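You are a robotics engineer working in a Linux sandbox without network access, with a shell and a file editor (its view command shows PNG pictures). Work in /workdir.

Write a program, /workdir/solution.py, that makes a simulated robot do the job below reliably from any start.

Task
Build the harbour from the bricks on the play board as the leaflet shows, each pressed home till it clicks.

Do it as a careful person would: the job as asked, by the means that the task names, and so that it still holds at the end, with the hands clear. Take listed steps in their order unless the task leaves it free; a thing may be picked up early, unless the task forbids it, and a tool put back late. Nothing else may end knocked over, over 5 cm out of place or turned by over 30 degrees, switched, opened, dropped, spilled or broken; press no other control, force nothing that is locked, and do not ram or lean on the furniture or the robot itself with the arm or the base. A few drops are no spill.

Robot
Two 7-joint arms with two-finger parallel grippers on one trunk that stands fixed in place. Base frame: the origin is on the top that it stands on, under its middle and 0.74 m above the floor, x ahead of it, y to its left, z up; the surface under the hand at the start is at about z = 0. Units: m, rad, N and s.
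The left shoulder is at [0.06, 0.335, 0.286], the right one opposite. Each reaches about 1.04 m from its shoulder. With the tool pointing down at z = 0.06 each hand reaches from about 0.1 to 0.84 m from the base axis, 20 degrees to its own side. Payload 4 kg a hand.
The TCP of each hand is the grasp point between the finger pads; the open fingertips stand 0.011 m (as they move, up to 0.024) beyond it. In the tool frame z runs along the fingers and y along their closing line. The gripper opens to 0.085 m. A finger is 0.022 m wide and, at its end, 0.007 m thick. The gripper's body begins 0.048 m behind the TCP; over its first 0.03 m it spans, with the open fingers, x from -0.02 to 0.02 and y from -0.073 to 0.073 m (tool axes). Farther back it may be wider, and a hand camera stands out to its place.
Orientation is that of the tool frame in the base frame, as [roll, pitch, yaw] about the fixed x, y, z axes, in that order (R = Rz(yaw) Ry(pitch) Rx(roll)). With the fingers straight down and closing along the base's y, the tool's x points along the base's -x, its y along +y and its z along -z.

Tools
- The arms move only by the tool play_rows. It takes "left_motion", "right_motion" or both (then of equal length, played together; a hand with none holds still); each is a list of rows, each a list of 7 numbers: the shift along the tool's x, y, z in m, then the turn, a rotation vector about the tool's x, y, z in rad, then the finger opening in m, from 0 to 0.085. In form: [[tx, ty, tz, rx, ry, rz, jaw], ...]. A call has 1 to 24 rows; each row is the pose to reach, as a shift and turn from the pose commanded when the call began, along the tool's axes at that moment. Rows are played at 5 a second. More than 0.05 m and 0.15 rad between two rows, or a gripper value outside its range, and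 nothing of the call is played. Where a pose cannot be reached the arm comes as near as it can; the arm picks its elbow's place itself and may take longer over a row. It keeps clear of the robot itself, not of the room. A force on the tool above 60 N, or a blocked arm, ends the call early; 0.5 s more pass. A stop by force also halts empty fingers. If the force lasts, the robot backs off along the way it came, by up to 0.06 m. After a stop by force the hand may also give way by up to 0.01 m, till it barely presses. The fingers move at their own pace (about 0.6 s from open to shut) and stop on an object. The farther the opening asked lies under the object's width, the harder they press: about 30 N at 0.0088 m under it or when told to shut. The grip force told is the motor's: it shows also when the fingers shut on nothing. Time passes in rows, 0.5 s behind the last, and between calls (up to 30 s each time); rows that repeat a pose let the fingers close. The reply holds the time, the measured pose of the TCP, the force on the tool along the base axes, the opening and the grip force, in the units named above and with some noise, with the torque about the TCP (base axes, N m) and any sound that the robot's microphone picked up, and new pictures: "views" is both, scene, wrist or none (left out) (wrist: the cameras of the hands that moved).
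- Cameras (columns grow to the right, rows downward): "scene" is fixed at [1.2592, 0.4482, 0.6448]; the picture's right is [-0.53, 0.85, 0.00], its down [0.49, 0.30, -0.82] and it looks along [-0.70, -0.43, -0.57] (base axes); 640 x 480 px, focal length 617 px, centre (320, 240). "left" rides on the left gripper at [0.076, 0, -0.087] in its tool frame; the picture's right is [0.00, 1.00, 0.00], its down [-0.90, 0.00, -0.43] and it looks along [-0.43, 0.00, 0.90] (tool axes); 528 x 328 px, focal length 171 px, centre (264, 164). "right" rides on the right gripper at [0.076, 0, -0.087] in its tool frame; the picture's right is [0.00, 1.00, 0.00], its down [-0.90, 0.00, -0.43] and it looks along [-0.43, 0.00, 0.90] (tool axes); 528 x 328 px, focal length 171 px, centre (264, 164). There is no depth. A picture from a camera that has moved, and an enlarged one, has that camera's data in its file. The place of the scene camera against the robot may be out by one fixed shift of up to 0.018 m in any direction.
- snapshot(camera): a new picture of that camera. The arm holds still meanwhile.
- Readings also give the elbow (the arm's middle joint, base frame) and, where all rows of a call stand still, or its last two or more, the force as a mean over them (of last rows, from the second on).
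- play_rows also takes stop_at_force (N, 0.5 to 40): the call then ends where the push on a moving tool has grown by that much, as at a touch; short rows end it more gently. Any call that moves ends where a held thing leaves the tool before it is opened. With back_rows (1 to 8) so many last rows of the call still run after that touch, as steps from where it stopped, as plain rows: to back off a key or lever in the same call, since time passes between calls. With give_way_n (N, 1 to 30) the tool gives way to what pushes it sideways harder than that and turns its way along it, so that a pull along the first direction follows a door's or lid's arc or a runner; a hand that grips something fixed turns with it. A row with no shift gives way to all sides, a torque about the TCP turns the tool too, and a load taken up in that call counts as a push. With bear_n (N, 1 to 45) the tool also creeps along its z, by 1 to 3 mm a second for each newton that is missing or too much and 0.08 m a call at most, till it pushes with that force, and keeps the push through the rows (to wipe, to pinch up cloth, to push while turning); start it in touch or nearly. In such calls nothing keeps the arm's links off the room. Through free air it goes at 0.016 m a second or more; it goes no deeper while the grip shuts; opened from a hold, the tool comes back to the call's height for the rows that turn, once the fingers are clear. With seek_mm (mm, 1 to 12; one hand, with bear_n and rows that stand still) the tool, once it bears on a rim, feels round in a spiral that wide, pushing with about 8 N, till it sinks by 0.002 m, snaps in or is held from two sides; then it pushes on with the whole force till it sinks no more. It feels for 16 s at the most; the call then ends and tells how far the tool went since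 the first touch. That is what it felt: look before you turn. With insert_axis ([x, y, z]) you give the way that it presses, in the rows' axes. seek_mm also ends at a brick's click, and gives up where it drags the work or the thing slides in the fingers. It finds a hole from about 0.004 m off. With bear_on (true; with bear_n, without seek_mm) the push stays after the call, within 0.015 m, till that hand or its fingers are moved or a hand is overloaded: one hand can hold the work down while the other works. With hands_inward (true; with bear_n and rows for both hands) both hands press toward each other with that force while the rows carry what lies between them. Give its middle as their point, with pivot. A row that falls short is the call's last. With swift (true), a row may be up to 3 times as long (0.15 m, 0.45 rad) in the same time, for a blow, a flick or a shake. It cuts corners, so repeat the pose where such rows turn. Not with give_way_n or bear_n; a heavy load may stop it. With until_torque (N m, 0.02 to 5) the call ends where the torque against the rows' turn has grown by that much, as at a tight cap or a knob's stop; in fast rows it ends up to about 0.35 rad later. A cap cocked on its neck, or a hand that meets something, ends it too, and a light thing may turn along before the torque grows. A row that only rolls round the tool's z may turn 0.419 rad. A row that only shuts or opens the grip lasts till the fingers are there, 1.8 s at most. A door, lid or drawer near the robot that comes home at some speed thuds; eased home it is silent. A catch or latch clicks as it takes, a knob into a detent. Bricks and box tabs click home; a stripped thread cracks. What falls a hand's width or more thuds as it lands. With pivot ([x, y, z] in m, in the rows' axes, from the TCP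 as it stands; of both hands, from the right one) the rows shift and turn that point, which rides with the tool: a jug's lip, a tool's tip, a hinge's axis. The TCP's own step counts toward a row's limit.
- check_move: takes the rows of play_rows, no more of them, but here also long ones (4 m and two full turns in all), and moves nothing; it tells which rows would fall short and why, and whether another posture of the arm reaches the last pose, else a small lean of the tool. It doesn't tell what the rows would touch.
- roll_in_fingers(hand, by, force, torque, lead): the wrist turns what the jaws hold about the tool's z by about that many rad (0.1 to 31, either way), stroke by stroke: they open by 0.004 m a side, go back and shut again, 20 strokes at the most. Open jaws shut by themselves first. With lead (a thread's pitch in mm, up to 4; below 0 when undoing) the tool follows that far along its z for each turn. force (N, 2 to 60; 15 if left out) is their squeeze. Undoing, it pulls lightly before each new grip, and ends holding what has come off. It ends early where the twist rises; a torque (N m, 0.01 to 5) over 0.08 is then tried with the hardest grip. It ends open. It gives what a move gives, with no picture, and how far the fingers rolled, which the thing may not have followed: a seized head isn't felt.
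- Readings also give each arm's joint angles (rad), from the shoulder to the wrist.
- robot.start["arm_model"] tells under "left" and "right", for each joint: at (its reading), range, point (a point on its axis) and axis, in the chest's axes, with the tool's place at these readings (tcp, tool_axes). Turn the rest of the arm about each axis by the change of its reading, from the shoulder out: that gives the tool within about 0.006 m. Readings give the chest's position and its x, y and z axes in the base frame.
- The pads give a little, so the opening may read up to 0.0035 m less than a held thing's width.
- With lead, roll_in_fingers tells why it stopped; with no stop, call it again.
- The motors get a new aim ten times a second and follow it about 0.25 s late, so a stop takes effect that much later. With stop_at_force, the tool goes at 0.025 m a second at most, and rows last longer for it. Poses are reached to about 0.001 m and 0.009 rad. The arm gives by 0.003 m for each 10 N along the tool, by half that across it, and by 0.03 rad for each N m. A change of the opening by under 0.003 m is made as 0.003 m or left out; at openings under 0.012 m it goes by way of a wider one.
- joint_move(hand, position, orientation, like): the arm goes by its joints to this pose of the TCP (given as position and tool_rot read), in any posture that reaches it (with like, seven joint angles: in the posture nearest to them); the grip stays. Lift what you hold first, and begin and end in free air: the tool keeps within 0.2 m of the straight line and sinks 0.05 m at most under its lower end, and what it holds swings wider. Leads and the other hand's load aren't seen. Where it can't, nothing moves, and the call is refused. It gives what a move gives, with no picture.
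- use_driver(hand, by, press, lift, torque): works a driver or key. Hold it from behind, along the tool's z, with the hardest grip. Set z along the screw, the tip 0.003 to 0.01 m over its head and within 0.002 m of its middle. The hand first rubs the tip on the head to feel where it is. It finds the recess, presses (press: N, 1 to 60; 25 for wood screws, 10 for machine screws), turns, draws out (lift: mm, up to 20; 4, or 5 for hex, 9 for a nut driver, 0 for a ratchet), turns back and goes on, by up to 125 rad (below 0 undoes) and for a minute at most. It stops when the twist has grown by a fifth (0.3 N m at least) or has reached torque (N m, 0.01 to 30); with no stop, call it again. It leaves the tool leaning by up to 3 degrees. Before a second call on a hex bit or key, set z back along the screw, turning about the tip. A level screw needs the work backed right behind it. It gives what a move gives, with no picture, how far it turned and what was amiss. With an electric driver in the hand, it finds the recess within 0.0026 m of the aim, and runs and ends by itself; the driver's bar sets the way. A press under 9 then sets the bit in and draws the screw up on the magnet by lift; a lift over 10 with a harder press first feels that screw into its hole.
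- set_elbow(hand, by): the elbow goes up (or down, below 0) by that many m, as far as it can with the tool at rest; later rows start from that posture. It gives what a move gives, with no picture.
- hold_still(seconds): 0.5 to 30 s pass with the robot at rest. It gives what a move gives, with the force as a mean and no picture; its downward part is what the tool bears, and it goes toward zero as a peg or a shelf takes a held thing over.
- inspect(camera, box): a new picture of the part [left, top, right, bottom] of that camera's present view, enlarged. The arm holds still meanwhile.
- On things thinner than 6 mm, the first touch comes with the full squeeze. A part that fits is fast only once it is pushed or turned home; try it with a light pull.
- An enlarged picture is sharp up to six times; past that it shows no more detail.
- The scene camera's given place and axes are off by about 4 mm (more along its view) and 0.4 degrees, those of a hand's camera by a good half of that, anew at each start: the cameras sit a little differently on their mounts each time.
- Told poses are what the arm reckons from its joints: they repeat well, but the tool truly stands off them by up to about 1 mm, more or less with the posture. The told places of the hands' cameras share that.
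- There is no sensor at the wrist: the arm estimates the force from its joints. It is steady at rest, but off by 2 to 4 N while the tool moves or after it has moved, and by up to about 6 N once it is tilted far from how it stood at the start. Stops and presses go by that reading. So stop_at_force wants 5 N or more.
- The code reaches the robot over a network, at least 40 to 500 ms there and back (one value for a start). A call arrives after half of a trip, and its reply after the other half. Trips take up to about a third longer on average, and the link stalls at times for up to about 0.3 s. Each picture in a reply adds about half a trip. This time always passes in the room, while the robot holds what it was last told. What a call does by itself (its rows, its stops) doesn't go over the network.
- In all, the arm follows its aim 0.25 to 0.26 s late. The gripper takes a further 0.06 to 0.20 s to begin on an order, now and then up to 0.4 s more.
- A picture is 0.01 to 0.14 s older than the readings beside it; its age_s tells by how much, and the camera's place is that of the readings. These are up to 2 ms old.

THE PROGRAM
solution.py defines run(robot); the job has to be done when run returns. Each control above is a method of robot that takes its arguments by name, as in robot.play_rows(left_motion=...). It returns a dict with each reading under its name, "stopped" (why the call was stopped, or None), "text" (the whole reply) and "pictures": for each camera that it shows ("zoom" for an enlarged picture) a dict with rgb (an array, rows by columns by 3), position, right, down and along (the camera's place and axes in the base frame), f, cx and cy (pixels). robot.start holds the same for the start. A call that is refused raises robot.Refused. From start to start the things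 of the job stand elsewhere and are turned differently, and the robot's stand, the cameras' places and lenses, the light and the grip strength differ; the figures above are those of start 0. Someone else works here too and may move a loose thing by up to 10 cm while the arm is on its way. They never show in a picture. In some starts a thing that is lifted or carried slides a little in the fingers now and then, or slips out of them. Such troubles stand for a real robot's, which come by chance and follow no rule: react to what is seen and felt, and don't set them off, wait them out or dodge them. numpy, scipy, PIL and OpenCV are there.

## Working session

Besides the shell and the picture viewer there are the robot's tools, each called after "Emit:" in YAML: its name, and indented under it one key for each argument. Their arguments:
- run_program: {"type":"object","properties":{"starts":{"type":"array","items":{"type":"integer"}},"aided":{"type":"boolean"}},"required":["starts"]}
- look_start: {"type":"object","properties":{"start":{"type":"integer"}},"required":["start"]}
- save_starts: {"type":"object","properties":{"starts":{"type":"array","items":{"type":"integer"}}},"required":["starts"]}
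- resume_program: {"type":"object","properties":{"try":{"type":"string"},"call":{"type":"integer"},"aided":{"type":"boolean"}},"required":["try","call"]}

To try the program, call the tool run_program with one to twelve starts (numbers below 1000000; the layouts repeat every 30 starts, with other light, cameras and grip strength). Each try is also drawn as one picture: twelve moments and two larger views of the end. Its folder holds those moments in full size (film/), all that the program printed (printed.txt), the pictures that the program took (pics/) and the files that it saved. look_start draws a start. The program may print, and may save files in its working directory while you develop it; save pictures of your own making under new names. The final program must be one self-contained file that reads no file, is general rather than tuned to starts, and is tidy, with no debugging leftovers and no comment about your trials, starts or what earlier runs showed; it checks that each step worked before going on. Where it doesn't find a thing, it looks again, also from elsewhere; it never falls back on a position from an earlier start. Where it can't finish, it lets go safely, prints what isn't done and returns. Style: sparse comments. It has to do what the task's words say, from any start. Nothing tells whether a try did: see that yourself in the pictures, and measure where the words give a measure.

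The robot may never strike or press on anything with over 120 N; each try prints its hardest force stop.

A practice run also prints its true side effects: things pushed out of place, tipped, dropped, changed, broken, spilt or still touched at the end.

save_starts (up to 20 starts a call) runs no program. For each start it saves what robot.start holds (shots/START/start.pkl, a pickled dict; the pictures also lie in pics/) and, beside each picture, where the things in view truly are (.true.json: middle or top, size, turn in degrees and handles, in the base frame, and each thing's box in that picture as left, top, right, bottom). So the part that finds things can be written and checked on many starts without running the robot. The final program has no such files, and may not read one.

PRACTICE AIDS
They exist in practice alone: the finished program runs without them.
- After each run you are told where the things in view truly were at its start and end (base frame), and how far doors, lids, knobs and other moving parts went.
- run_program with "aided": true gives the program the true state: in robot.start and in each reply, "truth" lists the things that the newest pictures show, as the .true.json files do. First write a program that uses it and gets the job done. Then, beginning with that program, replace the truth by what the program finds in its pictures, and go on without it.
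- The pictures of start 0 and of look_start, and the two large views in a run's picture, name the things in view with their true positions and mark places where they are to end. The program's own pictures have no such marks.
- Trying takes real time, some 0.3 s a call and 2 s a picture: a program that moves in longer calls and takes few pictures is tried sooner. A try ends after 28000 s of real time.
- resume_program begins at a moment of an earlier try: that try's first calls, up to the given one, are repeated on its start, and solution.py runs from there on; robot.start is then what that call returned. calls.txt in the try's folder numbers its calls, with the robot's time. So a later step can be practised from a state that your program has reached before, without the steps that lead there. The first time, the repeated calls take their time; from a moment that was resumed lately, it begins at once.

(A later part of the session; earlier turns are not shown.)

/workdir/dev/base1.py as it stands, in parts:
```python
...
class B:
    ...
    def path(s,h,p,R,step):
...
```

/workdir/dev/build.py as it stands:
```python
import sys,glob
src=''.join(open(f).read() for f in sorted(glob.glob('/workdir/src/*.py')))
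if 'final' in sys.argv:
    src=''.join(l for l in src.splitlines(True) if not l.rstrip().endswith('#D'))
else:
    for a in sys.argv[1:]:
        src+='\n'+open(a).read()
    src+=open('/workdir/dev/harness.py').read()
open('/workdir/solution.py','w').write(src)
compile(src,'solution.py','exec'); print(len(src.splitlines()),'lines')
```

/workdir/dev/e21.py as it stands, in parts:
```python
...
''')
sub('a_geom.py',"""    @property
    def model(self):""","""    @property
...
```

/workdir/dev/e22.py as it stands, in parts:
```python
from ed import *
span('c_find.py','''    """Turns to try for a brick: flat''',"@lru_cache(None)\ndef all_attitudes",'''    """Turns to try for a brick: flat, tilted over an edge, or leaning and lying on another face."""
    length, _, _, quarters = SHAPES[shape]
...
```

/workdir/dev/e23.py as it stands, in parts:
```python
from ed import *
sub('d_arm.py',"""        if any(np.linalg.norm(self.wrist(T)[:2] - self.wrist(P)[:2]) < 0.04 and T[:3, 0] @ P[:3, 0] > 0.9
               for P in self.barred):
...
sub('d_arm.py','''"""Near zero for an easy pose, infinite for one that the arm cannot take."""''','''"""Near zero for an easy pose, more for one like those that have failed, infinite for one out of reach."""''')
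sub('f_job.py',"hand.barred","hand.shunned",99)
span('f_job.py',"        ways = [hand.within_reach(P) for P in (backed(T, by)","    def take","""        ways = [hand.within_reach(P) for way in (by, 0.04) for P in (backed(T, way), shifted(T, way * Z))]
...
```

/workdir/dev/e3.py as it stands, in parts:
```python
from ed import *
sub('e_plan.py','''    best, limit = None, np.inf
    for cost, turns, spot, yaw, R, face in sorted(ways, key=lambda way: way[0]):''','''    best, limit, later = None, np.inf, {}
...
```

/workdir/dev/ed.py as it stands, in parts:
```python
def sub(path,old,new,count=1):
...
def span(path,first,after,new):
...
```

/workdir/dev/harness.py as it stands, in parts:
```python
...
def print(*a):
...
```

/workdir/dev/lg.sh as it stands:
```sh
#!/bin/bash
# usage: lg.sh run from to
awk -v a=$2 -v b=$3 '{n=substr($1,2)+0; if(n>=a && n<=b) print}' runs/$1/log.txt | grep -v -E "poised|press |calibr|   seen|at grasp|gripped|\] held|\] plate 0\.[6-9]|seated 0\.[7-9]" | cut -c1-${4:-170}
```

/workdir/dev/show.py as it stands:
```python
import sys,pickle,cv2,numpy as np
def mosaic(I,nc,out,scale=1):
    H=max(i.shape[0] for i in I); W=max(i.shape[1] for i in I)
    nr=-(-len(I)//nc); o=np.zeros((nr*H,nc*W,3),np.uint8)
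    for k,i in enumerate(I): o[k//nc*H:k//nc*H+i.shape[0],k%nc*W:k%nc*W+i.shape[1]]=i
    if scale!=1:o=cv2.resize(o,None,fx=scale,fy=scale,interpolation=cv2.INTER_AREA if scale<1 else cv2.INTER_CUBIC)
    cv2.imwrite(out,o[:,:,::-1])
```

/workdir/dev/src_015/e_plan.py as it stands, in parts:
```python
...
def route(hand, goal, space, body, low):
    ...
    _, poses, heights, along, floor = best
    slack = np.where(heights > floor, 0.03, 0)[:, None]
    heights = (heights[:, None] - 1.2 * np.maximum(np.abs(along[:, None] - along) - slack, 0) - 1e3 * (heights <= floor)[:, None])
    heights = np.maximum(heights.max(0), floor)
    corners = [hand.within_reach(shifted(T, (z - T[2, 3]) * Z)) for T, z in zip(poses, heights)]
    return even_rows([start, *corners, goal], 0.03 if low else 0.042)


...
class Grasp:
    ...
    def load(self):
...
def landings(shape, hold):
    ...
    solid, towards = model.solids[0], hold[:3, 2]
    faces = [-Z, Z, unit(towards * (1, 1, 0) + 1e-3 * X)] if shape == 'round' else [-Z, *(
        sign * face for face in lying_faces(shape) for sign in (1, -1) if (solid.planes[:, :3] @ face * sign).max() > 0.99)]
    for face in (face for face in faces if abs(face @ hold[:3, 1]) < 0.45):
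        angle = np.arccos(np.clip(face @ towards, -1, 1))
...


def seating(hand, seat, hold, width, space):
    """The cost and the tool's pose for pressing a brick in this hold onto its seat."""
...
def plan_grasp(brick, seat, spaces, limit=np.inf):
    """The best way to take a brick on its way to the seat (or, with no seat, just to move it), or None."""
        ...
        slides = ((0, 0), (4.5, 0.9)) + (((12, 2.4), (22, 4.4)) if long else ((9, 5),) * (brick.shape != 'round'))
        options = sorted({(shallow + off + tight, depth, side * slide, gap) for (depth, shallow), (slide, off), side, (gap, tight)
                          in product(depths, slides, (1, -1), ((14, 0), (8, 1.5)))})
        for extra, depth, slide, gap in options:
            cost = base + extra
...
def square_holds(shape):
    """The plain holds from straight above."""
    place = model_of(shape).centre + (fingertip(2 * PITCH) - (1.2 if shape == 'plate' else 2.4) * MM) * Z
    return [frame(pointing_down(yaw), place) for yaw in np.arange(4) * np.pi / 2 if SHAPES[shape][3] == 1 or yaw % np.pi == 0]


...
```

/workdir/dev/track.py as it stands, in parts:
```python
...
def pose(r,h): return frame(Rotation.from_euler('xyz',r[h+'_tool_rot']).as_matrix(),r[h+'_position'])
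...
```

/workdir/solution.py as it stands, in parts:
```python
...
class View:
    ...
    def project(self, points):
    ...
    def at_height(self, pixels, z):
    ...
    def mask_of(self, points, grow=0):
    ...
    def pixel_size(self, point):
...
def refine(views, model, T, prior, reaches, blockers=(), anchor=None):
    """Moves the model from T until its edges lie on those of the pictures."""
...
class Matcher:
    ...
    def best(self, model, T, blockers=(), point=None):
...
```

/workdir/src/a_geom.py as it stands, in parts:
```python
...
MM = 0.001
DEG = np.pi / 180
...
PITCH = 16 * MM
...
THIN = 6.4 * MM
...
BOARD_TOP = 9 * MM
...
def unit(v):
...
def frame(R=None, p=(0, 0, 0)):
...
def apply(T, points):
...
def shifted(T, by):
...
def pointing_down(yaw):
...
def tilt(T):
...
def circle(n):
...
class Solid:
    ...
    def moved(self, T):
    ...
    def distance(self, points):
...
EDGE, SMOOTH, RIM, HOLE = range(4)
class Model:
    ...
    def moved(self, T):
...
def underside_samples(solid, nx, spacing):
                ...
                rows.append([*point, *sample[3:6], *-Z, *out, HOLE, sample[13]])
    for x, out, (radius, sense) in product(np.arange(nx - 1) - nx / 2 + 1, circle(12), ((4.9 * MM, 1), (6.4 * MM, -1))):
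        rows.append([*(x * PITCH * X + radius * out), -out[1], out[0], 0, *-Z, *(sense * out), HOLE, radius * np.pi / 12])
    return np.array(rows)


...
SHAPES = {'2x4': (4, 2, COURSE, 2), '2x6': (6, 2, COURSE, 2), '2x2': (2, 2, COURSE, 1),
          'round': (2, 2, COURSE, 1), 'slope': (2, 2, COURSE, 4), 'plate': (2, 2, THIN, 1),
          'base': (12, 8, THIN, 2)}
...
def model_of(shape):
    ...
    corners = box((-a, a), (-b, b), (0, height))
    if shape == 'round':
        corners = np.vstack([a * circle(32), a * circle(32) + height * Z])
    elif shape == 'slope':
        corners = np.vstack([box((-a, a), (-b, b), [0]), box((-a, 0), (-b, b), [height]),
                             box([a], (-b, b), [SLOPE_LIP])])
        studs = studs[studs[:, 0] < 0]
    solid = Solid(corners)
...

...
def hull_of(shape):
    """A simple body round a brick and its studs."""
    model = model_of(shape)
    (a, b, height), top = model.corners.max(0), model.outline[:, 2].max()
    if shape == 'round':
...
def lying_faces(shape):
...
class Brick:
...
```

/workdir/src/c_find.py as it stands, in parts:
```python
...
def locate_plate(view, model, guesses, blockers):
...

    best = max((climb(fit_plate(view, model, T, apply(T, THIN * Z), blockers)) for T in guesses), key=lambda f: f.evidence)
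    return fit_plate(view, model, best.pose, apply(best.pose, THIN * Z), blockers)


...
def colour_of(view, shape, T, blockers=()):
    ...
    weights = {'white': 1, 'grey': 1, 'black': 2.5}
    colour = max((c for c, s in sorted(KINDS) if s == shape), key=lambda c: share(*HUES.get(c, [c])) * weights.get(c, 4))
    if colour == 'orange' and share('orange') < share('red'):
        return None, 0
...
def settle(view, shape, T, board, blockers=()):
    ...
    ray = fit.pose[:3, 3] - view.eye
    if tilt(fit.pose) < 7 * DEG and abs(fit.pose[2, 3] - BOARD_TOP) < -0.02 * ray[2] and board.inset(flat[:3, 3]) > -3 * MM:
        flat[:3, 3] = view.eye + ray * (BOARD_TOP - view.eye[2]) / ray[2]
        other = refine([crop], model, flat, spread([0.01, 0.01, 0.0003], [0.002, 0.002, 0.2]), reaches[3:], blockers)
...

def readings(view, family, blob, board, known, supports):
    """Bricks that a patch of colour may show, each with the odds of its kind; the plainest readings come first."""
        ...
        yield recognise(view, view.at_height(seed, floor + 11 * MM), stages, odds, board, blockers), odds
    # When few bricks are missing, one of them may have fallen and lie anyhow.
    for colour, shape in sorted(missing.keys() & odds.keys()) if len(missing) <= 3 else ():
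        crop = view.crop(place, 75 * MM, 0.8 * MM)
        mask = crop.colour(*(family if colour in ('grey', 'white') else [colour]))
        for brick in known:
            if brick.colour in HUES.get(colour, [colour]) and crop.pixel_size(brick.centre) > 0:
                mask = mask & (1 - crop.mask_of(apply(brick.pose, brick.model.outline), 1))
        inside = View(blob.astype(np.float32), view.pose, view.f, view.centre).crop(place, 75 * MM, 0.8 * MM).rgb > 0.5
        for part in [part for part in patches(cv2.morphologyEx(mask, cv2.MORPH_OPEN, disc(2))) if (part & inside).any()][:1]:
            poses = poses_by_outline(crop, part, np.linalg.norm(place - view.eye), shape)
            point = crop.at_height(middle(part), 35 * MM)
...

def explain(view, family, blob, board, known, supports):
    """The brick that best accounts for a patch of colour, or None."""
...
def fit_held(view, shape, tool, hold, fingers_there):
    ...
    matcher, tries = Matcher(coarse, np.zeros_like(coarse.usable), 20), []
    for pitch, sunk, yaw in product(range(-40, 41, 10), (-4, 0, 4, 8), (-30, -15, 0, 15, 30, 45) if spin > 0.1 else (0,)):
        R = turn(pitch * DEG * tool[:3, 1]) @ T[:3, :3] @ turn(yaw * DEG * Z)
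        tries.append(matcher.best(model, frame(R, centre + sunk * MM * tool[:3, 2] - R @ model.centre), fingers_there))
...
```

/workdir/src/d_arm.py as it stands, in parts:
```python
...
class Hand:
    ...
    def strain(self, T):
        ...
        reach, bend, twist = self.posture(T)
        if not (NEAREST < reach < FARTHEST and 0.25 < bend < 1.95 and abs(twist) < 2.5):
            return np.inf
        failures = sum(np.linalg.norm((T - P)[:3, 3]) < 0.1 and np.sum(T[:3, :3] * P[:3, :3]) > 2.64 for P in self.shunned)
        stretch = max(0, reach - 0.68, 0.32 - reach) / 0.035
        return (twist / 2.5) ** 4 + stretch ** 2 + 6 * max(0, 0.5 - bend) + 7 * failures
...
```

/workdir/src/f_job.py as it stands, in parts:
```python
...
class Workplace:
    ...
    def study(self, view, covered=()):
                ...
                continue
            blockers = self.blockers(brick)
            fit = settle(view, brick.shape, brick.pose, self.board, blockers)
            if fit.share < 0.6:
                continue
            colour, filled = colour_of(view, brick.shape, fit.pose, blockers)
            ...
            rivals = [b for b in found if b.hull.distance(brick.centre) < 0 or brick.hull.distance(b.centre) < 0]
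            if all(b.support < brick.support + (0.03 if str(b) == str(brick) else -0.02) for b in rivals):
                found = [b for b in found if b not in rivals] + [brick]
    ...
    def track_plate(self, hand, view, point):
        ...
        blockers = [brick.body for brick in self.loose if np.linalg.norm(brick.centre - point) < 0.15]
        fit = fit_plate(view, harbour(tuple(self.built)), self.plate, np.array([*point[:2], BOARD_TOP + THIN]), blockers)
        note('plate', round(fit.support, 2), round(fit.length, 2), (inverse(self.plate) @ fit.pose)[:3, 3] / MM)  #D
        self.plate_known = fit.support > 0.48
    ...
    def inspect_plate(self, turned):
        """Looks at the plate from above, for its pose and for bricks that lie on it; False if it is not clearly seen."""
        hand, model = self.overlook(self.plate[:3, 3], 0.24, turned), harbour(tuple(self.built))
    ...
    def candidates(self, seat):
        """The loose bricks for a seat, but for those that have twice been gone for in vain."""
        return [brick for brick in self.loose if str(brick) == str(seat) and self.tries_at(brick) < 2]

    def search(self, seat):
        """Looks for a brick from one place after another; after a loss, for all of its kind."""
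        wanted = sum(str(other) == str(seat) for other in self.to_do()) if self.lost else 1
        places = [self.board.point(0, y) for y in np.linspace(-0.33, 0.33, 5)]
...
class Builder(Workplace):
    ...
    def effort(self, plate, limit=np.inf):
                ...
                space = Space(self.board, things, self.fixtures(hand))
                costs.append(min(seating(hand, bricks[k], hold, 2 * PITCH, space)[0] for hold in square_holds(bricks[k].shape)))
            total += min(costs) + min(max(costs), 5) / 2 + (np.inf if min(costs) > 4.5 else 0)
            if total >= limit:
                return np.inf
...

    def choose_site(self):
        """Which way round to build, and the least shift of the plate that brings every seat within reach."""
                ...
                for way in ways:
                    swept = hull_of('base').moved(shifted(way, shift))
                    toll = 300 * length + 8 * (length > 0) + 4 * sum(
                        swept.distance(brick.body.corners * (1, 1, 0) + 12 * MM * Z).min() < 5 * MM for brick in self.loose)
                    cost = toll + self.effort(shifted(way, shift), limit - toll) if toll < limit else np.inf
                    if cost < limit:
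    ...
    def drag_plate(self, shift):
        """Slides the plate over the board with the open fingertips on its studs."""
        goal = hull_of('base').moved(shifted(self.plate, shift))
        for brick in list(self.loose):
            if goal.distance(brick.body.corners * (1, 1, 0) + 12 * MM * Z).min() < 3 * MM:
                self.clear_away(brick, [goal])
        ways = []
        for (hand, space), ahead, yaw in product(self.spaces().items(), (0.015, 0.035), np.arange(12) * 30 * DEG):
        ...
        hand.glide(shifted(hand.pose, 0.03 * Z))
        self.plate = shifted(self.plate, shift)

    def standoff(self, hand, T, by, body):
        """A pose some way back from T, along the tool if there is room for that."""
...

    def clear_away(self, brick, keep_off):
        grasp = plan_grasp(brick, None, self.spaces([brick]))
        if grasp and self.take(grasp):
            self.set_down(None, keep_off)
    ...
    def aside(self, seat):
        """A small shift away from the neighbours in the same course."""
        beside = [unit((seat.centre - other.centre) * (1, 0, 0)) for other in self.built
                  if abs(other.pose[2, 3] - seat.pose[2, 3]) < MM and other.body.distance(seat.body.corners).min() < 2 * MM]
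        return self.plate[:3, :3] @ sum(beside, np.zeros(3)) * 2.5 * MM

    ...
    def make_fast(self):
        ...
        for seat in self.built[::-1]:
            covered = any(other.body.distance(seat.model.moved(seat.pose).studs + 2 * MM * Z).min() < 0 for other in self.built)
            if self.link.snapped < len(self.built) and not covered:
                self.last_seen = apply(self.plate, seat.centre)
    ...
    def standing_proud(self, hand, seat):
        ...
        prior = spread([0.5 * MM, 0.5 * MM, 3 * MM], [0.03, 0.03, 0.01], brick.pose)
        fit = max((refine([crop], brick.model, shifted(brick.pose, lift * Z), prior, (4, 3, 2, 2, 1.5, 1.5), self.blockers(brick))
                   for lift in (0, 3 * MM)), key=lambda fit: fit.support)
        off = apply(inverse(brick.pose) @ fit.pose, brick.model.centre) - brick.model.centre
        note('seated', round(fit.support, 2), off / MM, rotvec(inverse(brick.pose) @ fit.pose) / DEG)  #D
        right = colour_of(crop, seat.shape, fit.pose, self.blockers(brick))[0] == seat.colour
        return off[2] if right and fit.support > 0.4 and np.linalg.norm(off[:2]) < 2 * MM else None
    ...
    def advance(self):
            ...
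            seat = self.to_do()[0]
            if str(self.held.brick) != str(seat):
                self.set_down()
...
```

```bash
cd /workdir; export OMP_NUM_THREADS=1; cat > dev/e24.py <<'E'
from ed import *
sub('d_arm.py',"0.25 < bend < 1.95","0.25 + 0.3 * lean(T) < bend < 1.95")
sub('a_geom.py',"""    for x, out, (radius, sense) in product(np.arange(nx - 1) - nx / 2 + 1, circle(12), ((4.9 * MM, 1), (6.4 * MM, -1))):
        rows.append([*(x * PITCH * X + radius * out), -out[1], out[0], 0, *-Z, *(sense * out), HOLE, radius * np.pi / 12])
""","""    tubes = (np.arange(nx - 1) - nx / 2 + 1) * PITCH
    for x, out, (radius, sense) in product(tubes, circle(12), ((4.9 * MM, 1), (6.4 * MM, -1))):
        rows.append([*(x * X + radius * out), -out[1], out[0], 0, *-Z, *(sense * out), HOLE, radius * np.pi / 12])
""")
sub('c_find.py',"""    best = max((climb(fit_plate(view, model, T, apply(T, THIN * Z), blockers)) for T in guesses), key=lambda f: f.evidence)
    return fit_plate(view, model, best.pose, apply(best.pose, THIN * Z), blockers)
""","""    def fitted(T):
        return fit_plate(view, model, T, apply(T, THIN * Z), blockers)

    return fitted(max((climb(fitted(T)) for T in guesses), key=lambda f: f.evidence).pose)
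""")
sub('c_find.py',"""    colour = max((c for c, s in sorted(KINDS) if s == shape), key=lambda c: share(*HUES.get(c, [c])) * weights.get(c, 4))
""","""    colours = sorted(c for c, s in KINDS if s == shape)
    colour = max(colours, key=lambda c: share(*HUES.get(c, [c])) * weights.get(c, 4))
""")
sub('c_find.py',"""    if tilt(fit.pose) < 7 * DEG and abs(fit.pose[2, 3] - BOARD_TOP) < -0.02 * ray[2] and board.inset(flat[:3, 3]) > -3 * MM:
""","""    low = abs(fit.pose[2, 3] - BOARD_TOP) < -0.02 * ray[2]
    if low and tilt(fit.pose) < 7 * DEG and board.inset(flat[:3, 3]) > -3 * MM:
""")
span('c_find.py',"    # When few bricks are missing","def explain",'''    # When few bricks are missing, one of them may have fallen and lie anyhow.
    for colour, shape in sorted(missing.keys() & odds.keys()) if len(missing) <= 3 else ():
        crop = view.crop(place, 75 * MM, 0.8 * MM)
        patch = whole_patch(crop, crop.project(view.at_height(pixels, 20 * MM)), colour, known)
        if patch is not None:
            stages = [[(shape, poses_by_outline(crop, patch, np.linalg.norm(place - view.eye), shape), 20)]]
            yield recognise(view, crop.at_height(middle(patch), 35 * MM), stages, odds, board, blockers), odds


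''')
sub('c_find.py',"def readings(",'''def whole_patch(view, pixels, colour, known):
    """The patch of a colour that these pixels are part of, also where it lies over bricks of other colours."""
    mask = view.colour(*(family_of(colour) if colour in ('grey', 'white') else [colour]))
    for brick in known:
        if brick.colour in HUES.get(colour, [colour]) and view.pixel_size(brick.centre) > 0:
            mask &= 1 - view.mask_of(apply(brick.pose, brick.model.outline), 1)
    u, v = np.rint(pixels).astype(int).clip(0, view.size - 1).T
    return next((part for part in patches(cv2.morphologyEx(mask, cv2.MORPH_OPEN, disc(2))) if part[v, u].any()), None)


def readings(''')
sub('c_find.py',"""    for pitch, sunk, yaw in product(range(-40, 41, 10), (-4, 0, 4, 8), (-30, -15, 0, 15, 30, 45) if spin > 0.1 else (0,)):
""","""    yaws = range(-30, 60, 15) if shape == 'round' else (0,)
    for pitch, sunk, yaw in product(range(-40, 41, 10), (-4, 0, 4, 8), yaws):
""")
sub('d_arm.py',"""        failures = sum(np.linalg.norm((T - P)[:3, 3]) < 0.1 and np.sum(T[:3, :3] * P[:3, :3]) > 2.64 for P in self.shunned)
""","""        failures = sum(np.linalg.norm((T - P)[:3, 3]) < 0.1 and np.linalg.norm((T - P)[:3, :3]) < 0.85
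                       for P in self.shunned)
""")
sub('e_plan.py',"""    heights = (heights[:, None] - 1.2 * np.maximum(np.abs(along[:, None] - along) - slack, 0) - 1e3 * (heights <= floor)[:, None])
    heights = np.maximum(heights.max(0), floor)
""","""    ramps = heights[:, None] - 1.2 * np.maximum(np.abs(along[:, None] - along) - slack, 0)
    heights = np.vstack([ramps[heights > floor], floor]).max(0)
""")
sub('e_plan.py',"    slack = np.where(heights > floor, 0.03, 0)[:, None]\n","")
sub('e_plan.py',"- along) - slack, 0)","- along) - 0.03, 0)")
span('e_plan.py',"    faces = [-Z, Z, unit(","    for face in (face for","""    if shape == 'round':
        faces = [-Z, Z, unit(towards * (1, 1, 0) + 1e-3 * X)]
    else:
        faces = [-Z] + [sign * face for face, sign in product(lying_faces(shape), (1, -1))
                        if (solid.planes[:, :3] @ face * sign).max() > 0.99]
""")
sub('e_plan.py',"""        options = sorted({(shallow + off + tight, depth, side * slide, gap) for (depth, shallow), (slide, off), side, (gap, tight)
                          in product(depths, slides, (1, -1), ((14, 0), (8, 1.5)))})
""","""        choices = product(depths, slides, (1, -1), ((14, 0), (8, 1.5)))
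        options = sorted({(shallow + off + tight, depth, side * slide, gap)
                          for (depth, shallow), (slide, off), side, (gap, tight) in choices})
""")
sub('e_plan.py',"""    return [frame(pointing_down(yaw), place) for yaw in np.arange(4) * np.pi / 2 if SHAPES[shape][3] == 1 or yaw % np.pi == 0]
""","""    return [frame(pointing_down(k * np.pi / 2), place) for k in range(0, 4, min(2, SHAPES[shape][3]))]
""")
sub('f_job.py',"""        fit = fit_plate(view, harbour(tuple(self.built)), self.plate, np.array([*point[:2], BOARD_TOP + THIN]), blockers)
""","""        point = np.array([*point[:2], BOARD_TOP + THIN])
        fit = fit_plate(view, harbour(tuple(self.built)), self.plate, point, blockers)
""")
sub('f_job.py','"""Looks at the plate from above, for its pose and for bricks that lie on it; False if it is not clearly seen."""','"""Looks down at the plate for its pose and for bricks that lie on it; False if it is not clearly seen."""')
sub('f_job.py',"""                costs.append(min(seating(hand, bricks[k], hold, 2 * PITCH, space)[0] for hold in square_holds(bricks[k].shape)))
""","""                costs.append(min(seating(hand, bricks[k], hold, 2 * PITCH, space)[0]
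                                 for hold in square_holds(bricks[k].shape)))
""")
sub('f_job.py',"""                    swept = hull_of('base').moved(shifted(way, shift))
                    toll = 300 * length + 8 * (length > 0) + 4 * sum(
                        swept.distance(brick.body.corners * (1, 1, 0) + 12 * MM * Z).min() < 5 * MM for brick in self.loose)
""","""                    toll = 300 * length + 8 * (length > 0) + 4 * len(self.lying_by(shifted(way, shift), 5 * MM))
""")
sub('f_job.py',"""        goal = hull_of('base').moved(shifted(self.plate, shift))
        for brick in list(self.loose):
            if goal.distance(brick.body.corners * (1, 1, 0) + 12 * MM * Z).min() < 3 * MM:
                self.clear_away(brick, [goal])
""","""        goal = shifted(self.plate, shift)
        for brick in self.lying_by(goal, 3 * MM):
            self.clear_away(brick, [hull_of('base').moved(goal)])
""")
sub('f_job.py',"""        self.plate = shifted(self.plate, shift)

""","""        self.plate = goal

""")
sub('f_job.py',"    def choose_site(self):",'''    def lying_by(self, plate, margin):
        """The loose bricks within a margin of the plate, were it in this pose."""
        base = hull_of('base').moved(plate)
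        return [b for b in self.loose if base.distance(b.body.corners * (1, 1, 0) + 12 * MM * Z).min() < margin]

    def choose_site(self):''')
span('f_job.py',"        beside = [unit(","        return self.plate[:3, :3] @ sum","""        course = [other for other in self.built if abs(other.pose[2, 3] - seat.pose[2, 3]) < MM]
        beside = [unit((seat.centre - other.centre) * X) for other in course
                  if other.body.distance(seat.body.corners).min() < 2 * MM]
""")
sub('f_job.py',"""            covered = any(other.body.distance(seat.model.moved(seat.pose).studs + 2 * MM * Z).min() < 0 for other in self.built)
""","""            studs = apply(seat.pose, seat.model.studs + 2 * MM * Z)
            covered = any(other.body.distance(studs).min() < 0 for other in self.built)
""")
span('f_job.py',"        fit = max((refine([crop], brick.model, shifted","        off = apply(","""        blockers = self.blockers(brick)
        fit = max((refine([crop], brick.model, shifted(brick.pose, lift * Z), prior, (4, 3, 2, 2, 1.5, 1.5), blockers)
                   for lift in (0, 3 * MM)), key=lambda f: f.support)
""")
sub('f_job.py',"colour_of(crop, seat.shape, fit.pose, self.blockers(brick))[0]","colour_of(crop, seat.shape, fit.pose, blockers)[0]")
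sub('f_job.py',"""    def clear_away(self, brick, keep_off):
        grasp = plan_grasp(brick, None, self.spaces([brick]))
""","""    def clear_away(self, brick, keep_off):
        grasp = plan_grasp(brick, None, self.spaces([brick])) if brick in self.loose else None
""")
sub('f_job.py',"sum(str(other) == str(seat) for other in self.to_do())","sum(other.kind == seat.kind for other in self.to_do())")
sub('f_job.py',"if str(brick) == str(seat) and","if brick.kind == seat.kind and")
sub('f_job.py',"if str(b) == str(brick) else","if b.kind == brick.kind else")
sub('f_job.py',"if str(self.held.brick) != str(seat):","if self.held.brick.kind != seat.kind:")
E
cd dev && python3 e24.py && cd .. && python3 dev/build.py final; awk 'length>120{print FNR": "$0}' solution.py; cat > dev/unused.py <<'E'
import ast,re,builtins
s=open('/workdir/solution.py').read(); t=ast.parse(s)
names=set()
for n in ast.walk(t):
    if isinstance(n,(ast.FunctionDef,ast.ClassDef)): names.add(n.name)
for n in t.body:
    if isinstance(n,ast.Assign):
        for x in ast.walk(n.targets[0]):
            if isinstance(x,ast.Name): names.add(x.id)
    if isinstance(n,(ast.Import,ast.ImportFrom)): names|={(a.asname or a.name) for a in n.names}
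print('unused:',[n for n in names if len(re.findall(r'\b'+n+r'\b',s))<2])
for f in ast.walk(t):
    if isinstance(f,ast.FunctionDef):
        st={x.id for x in ast.walk(f) if isinstance(x,ast.Name) and isinstance(x.ctx,ast.Store)}|{a.arg for a in f.args.args}
        ld={x.id for x in ast.walk(f) if isinstance(x,ast.Name) and isinstance(x.ctx,ast.Load)}
        if st-ld-{'_','self'}: print(f.name,'unused',st-ld-{'_','self'})
import symtable
def walk(tb):
    for y in tb.get_symbols():
        if y.is_global() and y.is_referenced() and y.get_name() not in names and not hasattr(builtins,y.get_name()): print('undefined',y.get_name(),'in',tb.get_name())
    for c in tb.get_children(): walk(c)
walk(symtable.symtable(s,'s','exec'))
E
python3 dev/unused.py; cat dev/t_plan.py | head -40
```

```text
2312 lines
unused: ['run', '__str__']
hull_of unused {'height'}
undefined corners in top
from lib import *
from collections import Counter
import json
L=pickle.load(open('dev/layouts.pkl','rb'))
class R: pass
class Sim(Builder):
    def travel(s,hand,goal,opening=None):
        load = s.held.load if s.held and s.held.hand is hand else None
        hand.jaw = hand.jaw if opening is None else opening
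        body=hand_body(max(hand.opening,hand.jaw),load); sp=s.spaces()[hand]
        rows=route(hand,goal,sp,body,load is not None); s.rows+=len(rows)
        prev=hand.pose
        for T in rows:
            d=inverse(prev)@T; assert np.linalg.norm(d[:3,3])<.05 and np.linalg.norm(rotvec(d))<.15,(d)
            prev=T
        G=np.array([np.ravel(sp.gaps(body,T)) for T in rows]).min(0)/MM
        if G[0]<3 or G[1]<-4 or G[2]<3: s.ev.append(f'tight{G.round(0)}')
        P=np.array([hand.posture(T) for T in rows])
        if P[:,0].max()>.73 or P[:,0].min()<.25: s.ev.append(f'reach{P[:,0].min():.3f}-{P[:,0].max():.3f}')
        s.put(hand,goal); hand.opening=hand.jaw
    def put(s,hand,T):
        hand.pose=T; hand.joints=hand.joints.copy(); hand.joints[2]=0; hand.joints[6]=hand.sense*hand.posture(T)[2]
    def take(s,g):
        s.bring(g.hand,s.standoff(g.hand,g.tool,.085,hand_body(g.opening)),g.opening)
        s.loose.remove(g.brick); s.held=g; g.hand.opening=g.hand.jaw=g.width
        s.put(g.hand,g.hand.within_reach(shifted(backed(g.tool,.015),.02*Z))); s.takes+=1
        if g.cost>5: s.ev.append(f'{g.brick}:{g.cost:.0f}')
        return True
    def place(s,seat):
        g=s.held; c,T=seating(g.hand,seat.moved(s.plate),g.hold,g.width,s.spaces()[g.hand])
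        if T is None: return False
        s.travel(g.hand,shifted(T,HOVER*Z)); s.held=None; s.built.append(seat); s.link.snapped+=1; s.put(g.hand,shifted(T,.045*Z)); return True
    def set_down(s,seat=None,keep_off=()):
        g=s.held; r=plan_rest(g,seat,s.spaces(),s.board,keep_off)
        if r is None: s.held=None; raise Mishap('no rest')
        T,g.brick.pose=r; s.travel(g.hand,g.hand.within_reach(shifted(T,.05*Z))); s.held=None; s.loose.append(g.brick); s.ev.append('down' if seat else f'clear {g.brick}')
    def drag_plate(s,shift):
        s.ev.append(f'drag {np.linalg.norm(shift):.3f}'); s.plate=shifted(s.plate,shift)
    def search(s,*a): raise Mishap('missing')
def one(k):
```

```bash
cd /workdir; export OMP_NUM_THREADS=1; sed -i 's/    (a, b, height), top = model.corners.max(0), model.outline\[:, 2\].max()/    a, b, top = model.outline.max(0)/' src/a_geom.py; (time python3 dev/t_plan.py) 2>&1 | cut -c1-200; python3 dev/t_odd.py 88 89 97 148 149 151 99 | tail -8; rm -rf dev/src_017; cp -r src dev/src_017; python3 dev/build.py
```

```text
0: 10s worst 2.9 takes 21 rows 625 grey 2x4:13, down
1: 11s worst 2.9 takes 22 rows 727 black round:21, down, black round:11, down
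2: 11s worst 3.2 takes 24 rows 718 red 2x4:13, down, yellow 2x2:10, clear yellow 2x2, black round:21, down, black round:12, down
3: 14s worst 5.7 takes 24 rows 725 red 2x4:22, down, red 2x4:11, down, black slope:10, down, white round:14, down
4: 11s worst 2.9 takes 23 rows 728 grey 2x4:13, down, black round:21, down, black round:11, down
5: 18s worst 8.3 takes 25 rows 806 green slope:10, down, yellow 2x2:13, down, green round:12, down, white 2x2:13, down, white slope:13, down
6: 16s worst 7.8 takes 24 rows 559 grey 2x4:7, red 2x4:16, down, red plate:17, down, orange 2x6:12, down, white slope:14, down
8: 22s worst 8.9 takes 22 rows 617 drag 0.036, green slope:12, down, yellow 2x2:14, down
11: 13s worst 3.6 takes 22 rows 807 red round:12, down, yellow 2x2:15, down
12: 10s worst 3.7 takes 21 rows 646 red 2x4:13, down
16: 16s worst 7.6 takes 24 rows 798 grey 2x4:16, down, white round:12, down, yellow 2x2:13, down, white slope:11, down
20: 4s worst 3.3 takes 2 rows 33 FAIL 2 the grey 2x4 cannot be gripped
24: 13s worst 5.8 takes 22 rows 849 grey 2x4:15, down, white 2x2:13, down
26: 9s worst 2.7 takes 22 rows 729 yellow 2x2:14, down, red plate:13, down
27: 15s worst 6.0 takes 22 rows 758 drag 0.036, green slope:15, down, green slope:19, down

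real	1m44.073s
user	3m11.392s
sys	0m0.551s
88 015_21#304 green slope t106 z73 -> ok green slope s0.65 d1 dt-1 (3s)
89 015_21#311 green slope t106 z73 -> ok green slope s0.86 d-1 dt1 (7s)
97 015_22#283 green slope t41 z63 -> ok green slope s0.86 d0 dt1 (1s)
148 015_28#336 red round t59 z54 -> ok red round s0.82 d4 dt-0 (6s)
149 015_28#340 red round t59 z54 -> ok red round s0.85 d3 dt-1 (6s)
151 015_28#366 red round t59 z54 -> ok red round s0.76 d3 dt-0 (6s)
99 015_22#313 green slope t40 z63 -> ok green slope s0.90 d-0 dt0 (1s)
Counter({'ok': 7}) mean time 4.24220643724714
2377 lines
```

```bash
cd /workdir; export OMP_NUM_THREADS=1; SRC=/workdir/dev/src_015 python3 dev/t_plan.py 20; sed -n 40,70p dev/t_plan.py; python3 - <<'E'
import sys; sys.path.insert(0,'dev')
from lib import *
L=pickle.load(open('dev/layouts.pkl','rb'))[20]
print(L.keys()); 
for k,v in L.items():
    if k=='bricks':
        for b in v: print(b[0],b[1],b[2][:3,3],round(tilt(b[2])/DEG))
    else: print(k,v)
E
ls runs | grep start20
```

```text
20: 3s worst 2.2 takes 2 rows 33 FAIL 2 the grey 2x4 cannot be gripped
    site [0. 0. 0.] 77.4
    plan left grey 2x4 [0.169 0.622 0.019] cost 2.4 lean 8 hold 8 [ 3.   0.  31.1]
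    plan left grey 2x4 [0.252 0.673 0.019] cost 1.9 lean 0 hold 0 [ 0.   0.  31.3]
def one(k):
    r=R(); r.start=pickle.load(open(f'shots/{k}/start.pkl','rb')); s=Sim(r); s.ev=[]; s.rows=s.takes=0; VERBOSE[0]=len(sys.argv)==2
    s.board=Board(np.eye(3)); s.board.pose,s.board.half=L[k]['board']; s.plate=L[k]['plate']
    B=sorted((Brick(*b) for b in L[k]['bricks']),key=lambda b:-b.support); want=Counter(d[:2] for d in DESIGN)
    for b in B:
        if want[b.colour,b.shape]>0: want[b.colour,b.shape]-=1; s.loose.append(b)
    rng=np.random.default_rng(0)
    for kind,n in want.items():
        while n:
            b=Brick(*kind,frame(turn(rng.uniform(0,7)*Z),s.board.point(*(rng.uniform(-1,1,2)*(s.board.half-.04)),BOARD_TOP)))
            if min(h.distance(b.centre-6*MM*Z) for h in s.base()+[o.hull for o in s.loose])>b.model.radius+.02: s.loose.append(b); n-=1
    s.choose_rests()
    for h in s.hands: s.put(h,h.rest)
    t0=time.time(); s.last_seen=np.zeros(3); worst=0
    try:
        s.surveyed=s.plate_known=True
        while s.to_do():
            d=len(s.built)
            for _ in range(12):
                t1=time.time(); s.advance(); worst=max(worst,time.time()-t1)
                if len(s.built)>d: break
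            else: raise Mishap('loop')
    except Mishap as m: s.ev.append(f'FAIL {len(s.built)} {m}')
    return f'{k}: {time.time()-t0:.0f}s worst {worst:.1f} takes {s.takes} rows {s.rows} '+', '.join(s.ev)
if __name__=='__main__':
    from multiprocessing import Pool
    with Pool(2) as p:
        for r in p.imap(one,[int(a) for a in sys.argv[1:]] or sorted(L)): print(r,flush=True)
dict_keys(['board', 'plate', 'bricks'])
board (array([[ 0.7095, -0.7047,  0.    ,  0.3939],
       [ 0.7047,  0.7095,  0.    ,  0.3907],
       [ 0.    ,  0.    ,  1.    ,  0.    ],
       [ 0.    ,  0.    ,  0.    ,  1.    ]]), array([0.1662, 0.3865]))
plate [[-0.9613  0.2756  0.      0.396 ]
 [-0.2756 -0.9613  0.      0.383 ]
 [ 0.      0.      1.      0.009 ]
 [ 0.      0.      0.      1.    ]]
yellow 2x2 [0.2223 0.4812 0.009 ] 0
grey 2x4 [0.1993 0.2934 0.0295] 83
white round [0.3124 0.5268 0.009 ] 0
white slope [0.3713 0.5978 0.009 ] 0
black slope [0.1645 0.5168 0.009 ] 0
grey 2x4 [0.1694 0.6215 0.009 ] 0
red 2x4 [0.1064 0.5942 0.009 ] 0
white 2x2 [0.2102 0.7657 0.0053] 17
yellow 2x4 [0.4562 0.1697 0.009 ] 0
green round [0.4869 0.2423 0.009 ] 0
green slope [0.5524 0.3084 0.009 ] 0
black slope [0.6079 0.3844 0.009 ] 0
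red 2x4 [0.5372 0.1304 0.009 ] 0
red plate [0.6952 0.2781 0.009 ] 0
red round [0.6341 0.0952 0.009 ] 0
white round [0.5863 0.0179 0.0044] 1
green slope [0.7434 0.181  0.0046] 21
008_start20
012_start20
```

```bash
cd /workdir; dev/lg.sh 012_start20 0 140 200 | tail -32; tail -2 runs/012_start20/log.txt
```

```text
[16 20] found ['black slope [0.606 0.385 0.019] t0 s0.90']
[17 20] found ['red round [0.631 0.095 0.019] t0 s0.82', 'white round [0.583 0.018 0.015] t1 s0.87']
[18 20] found ['black round [0.691 0.134 0.013] t26 s0.75']
[24 38] found ['yellow 2x2 [0.22  0.481 0.019] t0 s0.87', 'black slope [0.162 0.517 0.019] t0 s0.84']
[25 38] found ['white round [0.31  0.526 0.019] t0 s0.86']
[26 38] found ['grey 2x4 [0.167 0.621 0.019] t0 s0.87']
[27 38] found ['white slope [0.37  0.597 0.019] t0 s0.79']
[28 38] found ['red 2x4 [0.104 0.594 0.019] t0 s0.87']
[29 38] found ['orange 2x6 [0.321 0.682 0.019] t0 s0.92']
[30 38] found ['grey 2x4 [0.149 0.7   0.016] t17 s0.86']
[31 38] found ['white 2x2 [0.207 0.767 0.015] t17 s0.85']
[34 45] review 0.83 [-0.745  0.829  0.806] [-1.2 -0.3 -0.8]
[35 45] site [0. 0. 0.] 77.5
[35 45] plan left grey 2x4 [0.167 0.621 0.019] cost 2.4 lean 8 hold 8 [ 3.   0.  31.1]
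[39 54] close grey 2x4 0.87 1.0 [-0.023  0.298  0.   ] t0
[57 76] === built 1 grey 2x4 1
[57 76] plan left grey 2x4 [0.673 0.345 0.016] cost 1.8 lean 5 hold 0 [ 0.   0.  31.3]
[61 80] close grey 2x4 0.91 1.0 [-0.265 -0.032  0.   ] t0
[77 99] === built 2 grey 2x4 2
[77 99] plan left grey 2x4 [0.149 0.7   0.016] cost 17.1 lean 41 hold 46 [15.6  0.  24.6]
[79 102] doubt grey 2x4 [0.149 0.7   0.016] 0.37 grey 0.93
[79 102] found ['grey 2x4 [0.148 0.7   0.018] t17 s0.83']
[80 102] plan left grey 2x4 [0.148 0.7   0.018] cost 16.5 lean 41 hold 46 [15.6  0.  24.6]
[84 105] close grey 2x4 0.84 1.0 [0.52  0.159 0.136] t17
[92 116] set down grey 2x4 [0.263 0.595 0.019] [0.7 1.1 1.9]
[94 119] plan left grey 2x4 [0.263 0.595 0.019] cost 2.0 lean 0 hold 0 [ 0.   0.  31.3]
[98 122] close grey 2x4 0.9 1.0 [0.277 0.167 0.   ] t0
[116 142] no click [ 0.2 -0.3  3.7]
[121 148] tamp grey 2x4
[128 155] === built 3 grey 2x4 3
[128 155] plan left red 2x4 [0.535 0.131 0.019] cost 1.6 lean 8 hold 8 [-2.7  0.  28.9]
[132 159] close red 2x4 0.91 1.0 [0.2   0.012 0.   ] t0
[574 701] !! The harbour is built.
[574 701] real 1254 cpu 63
```

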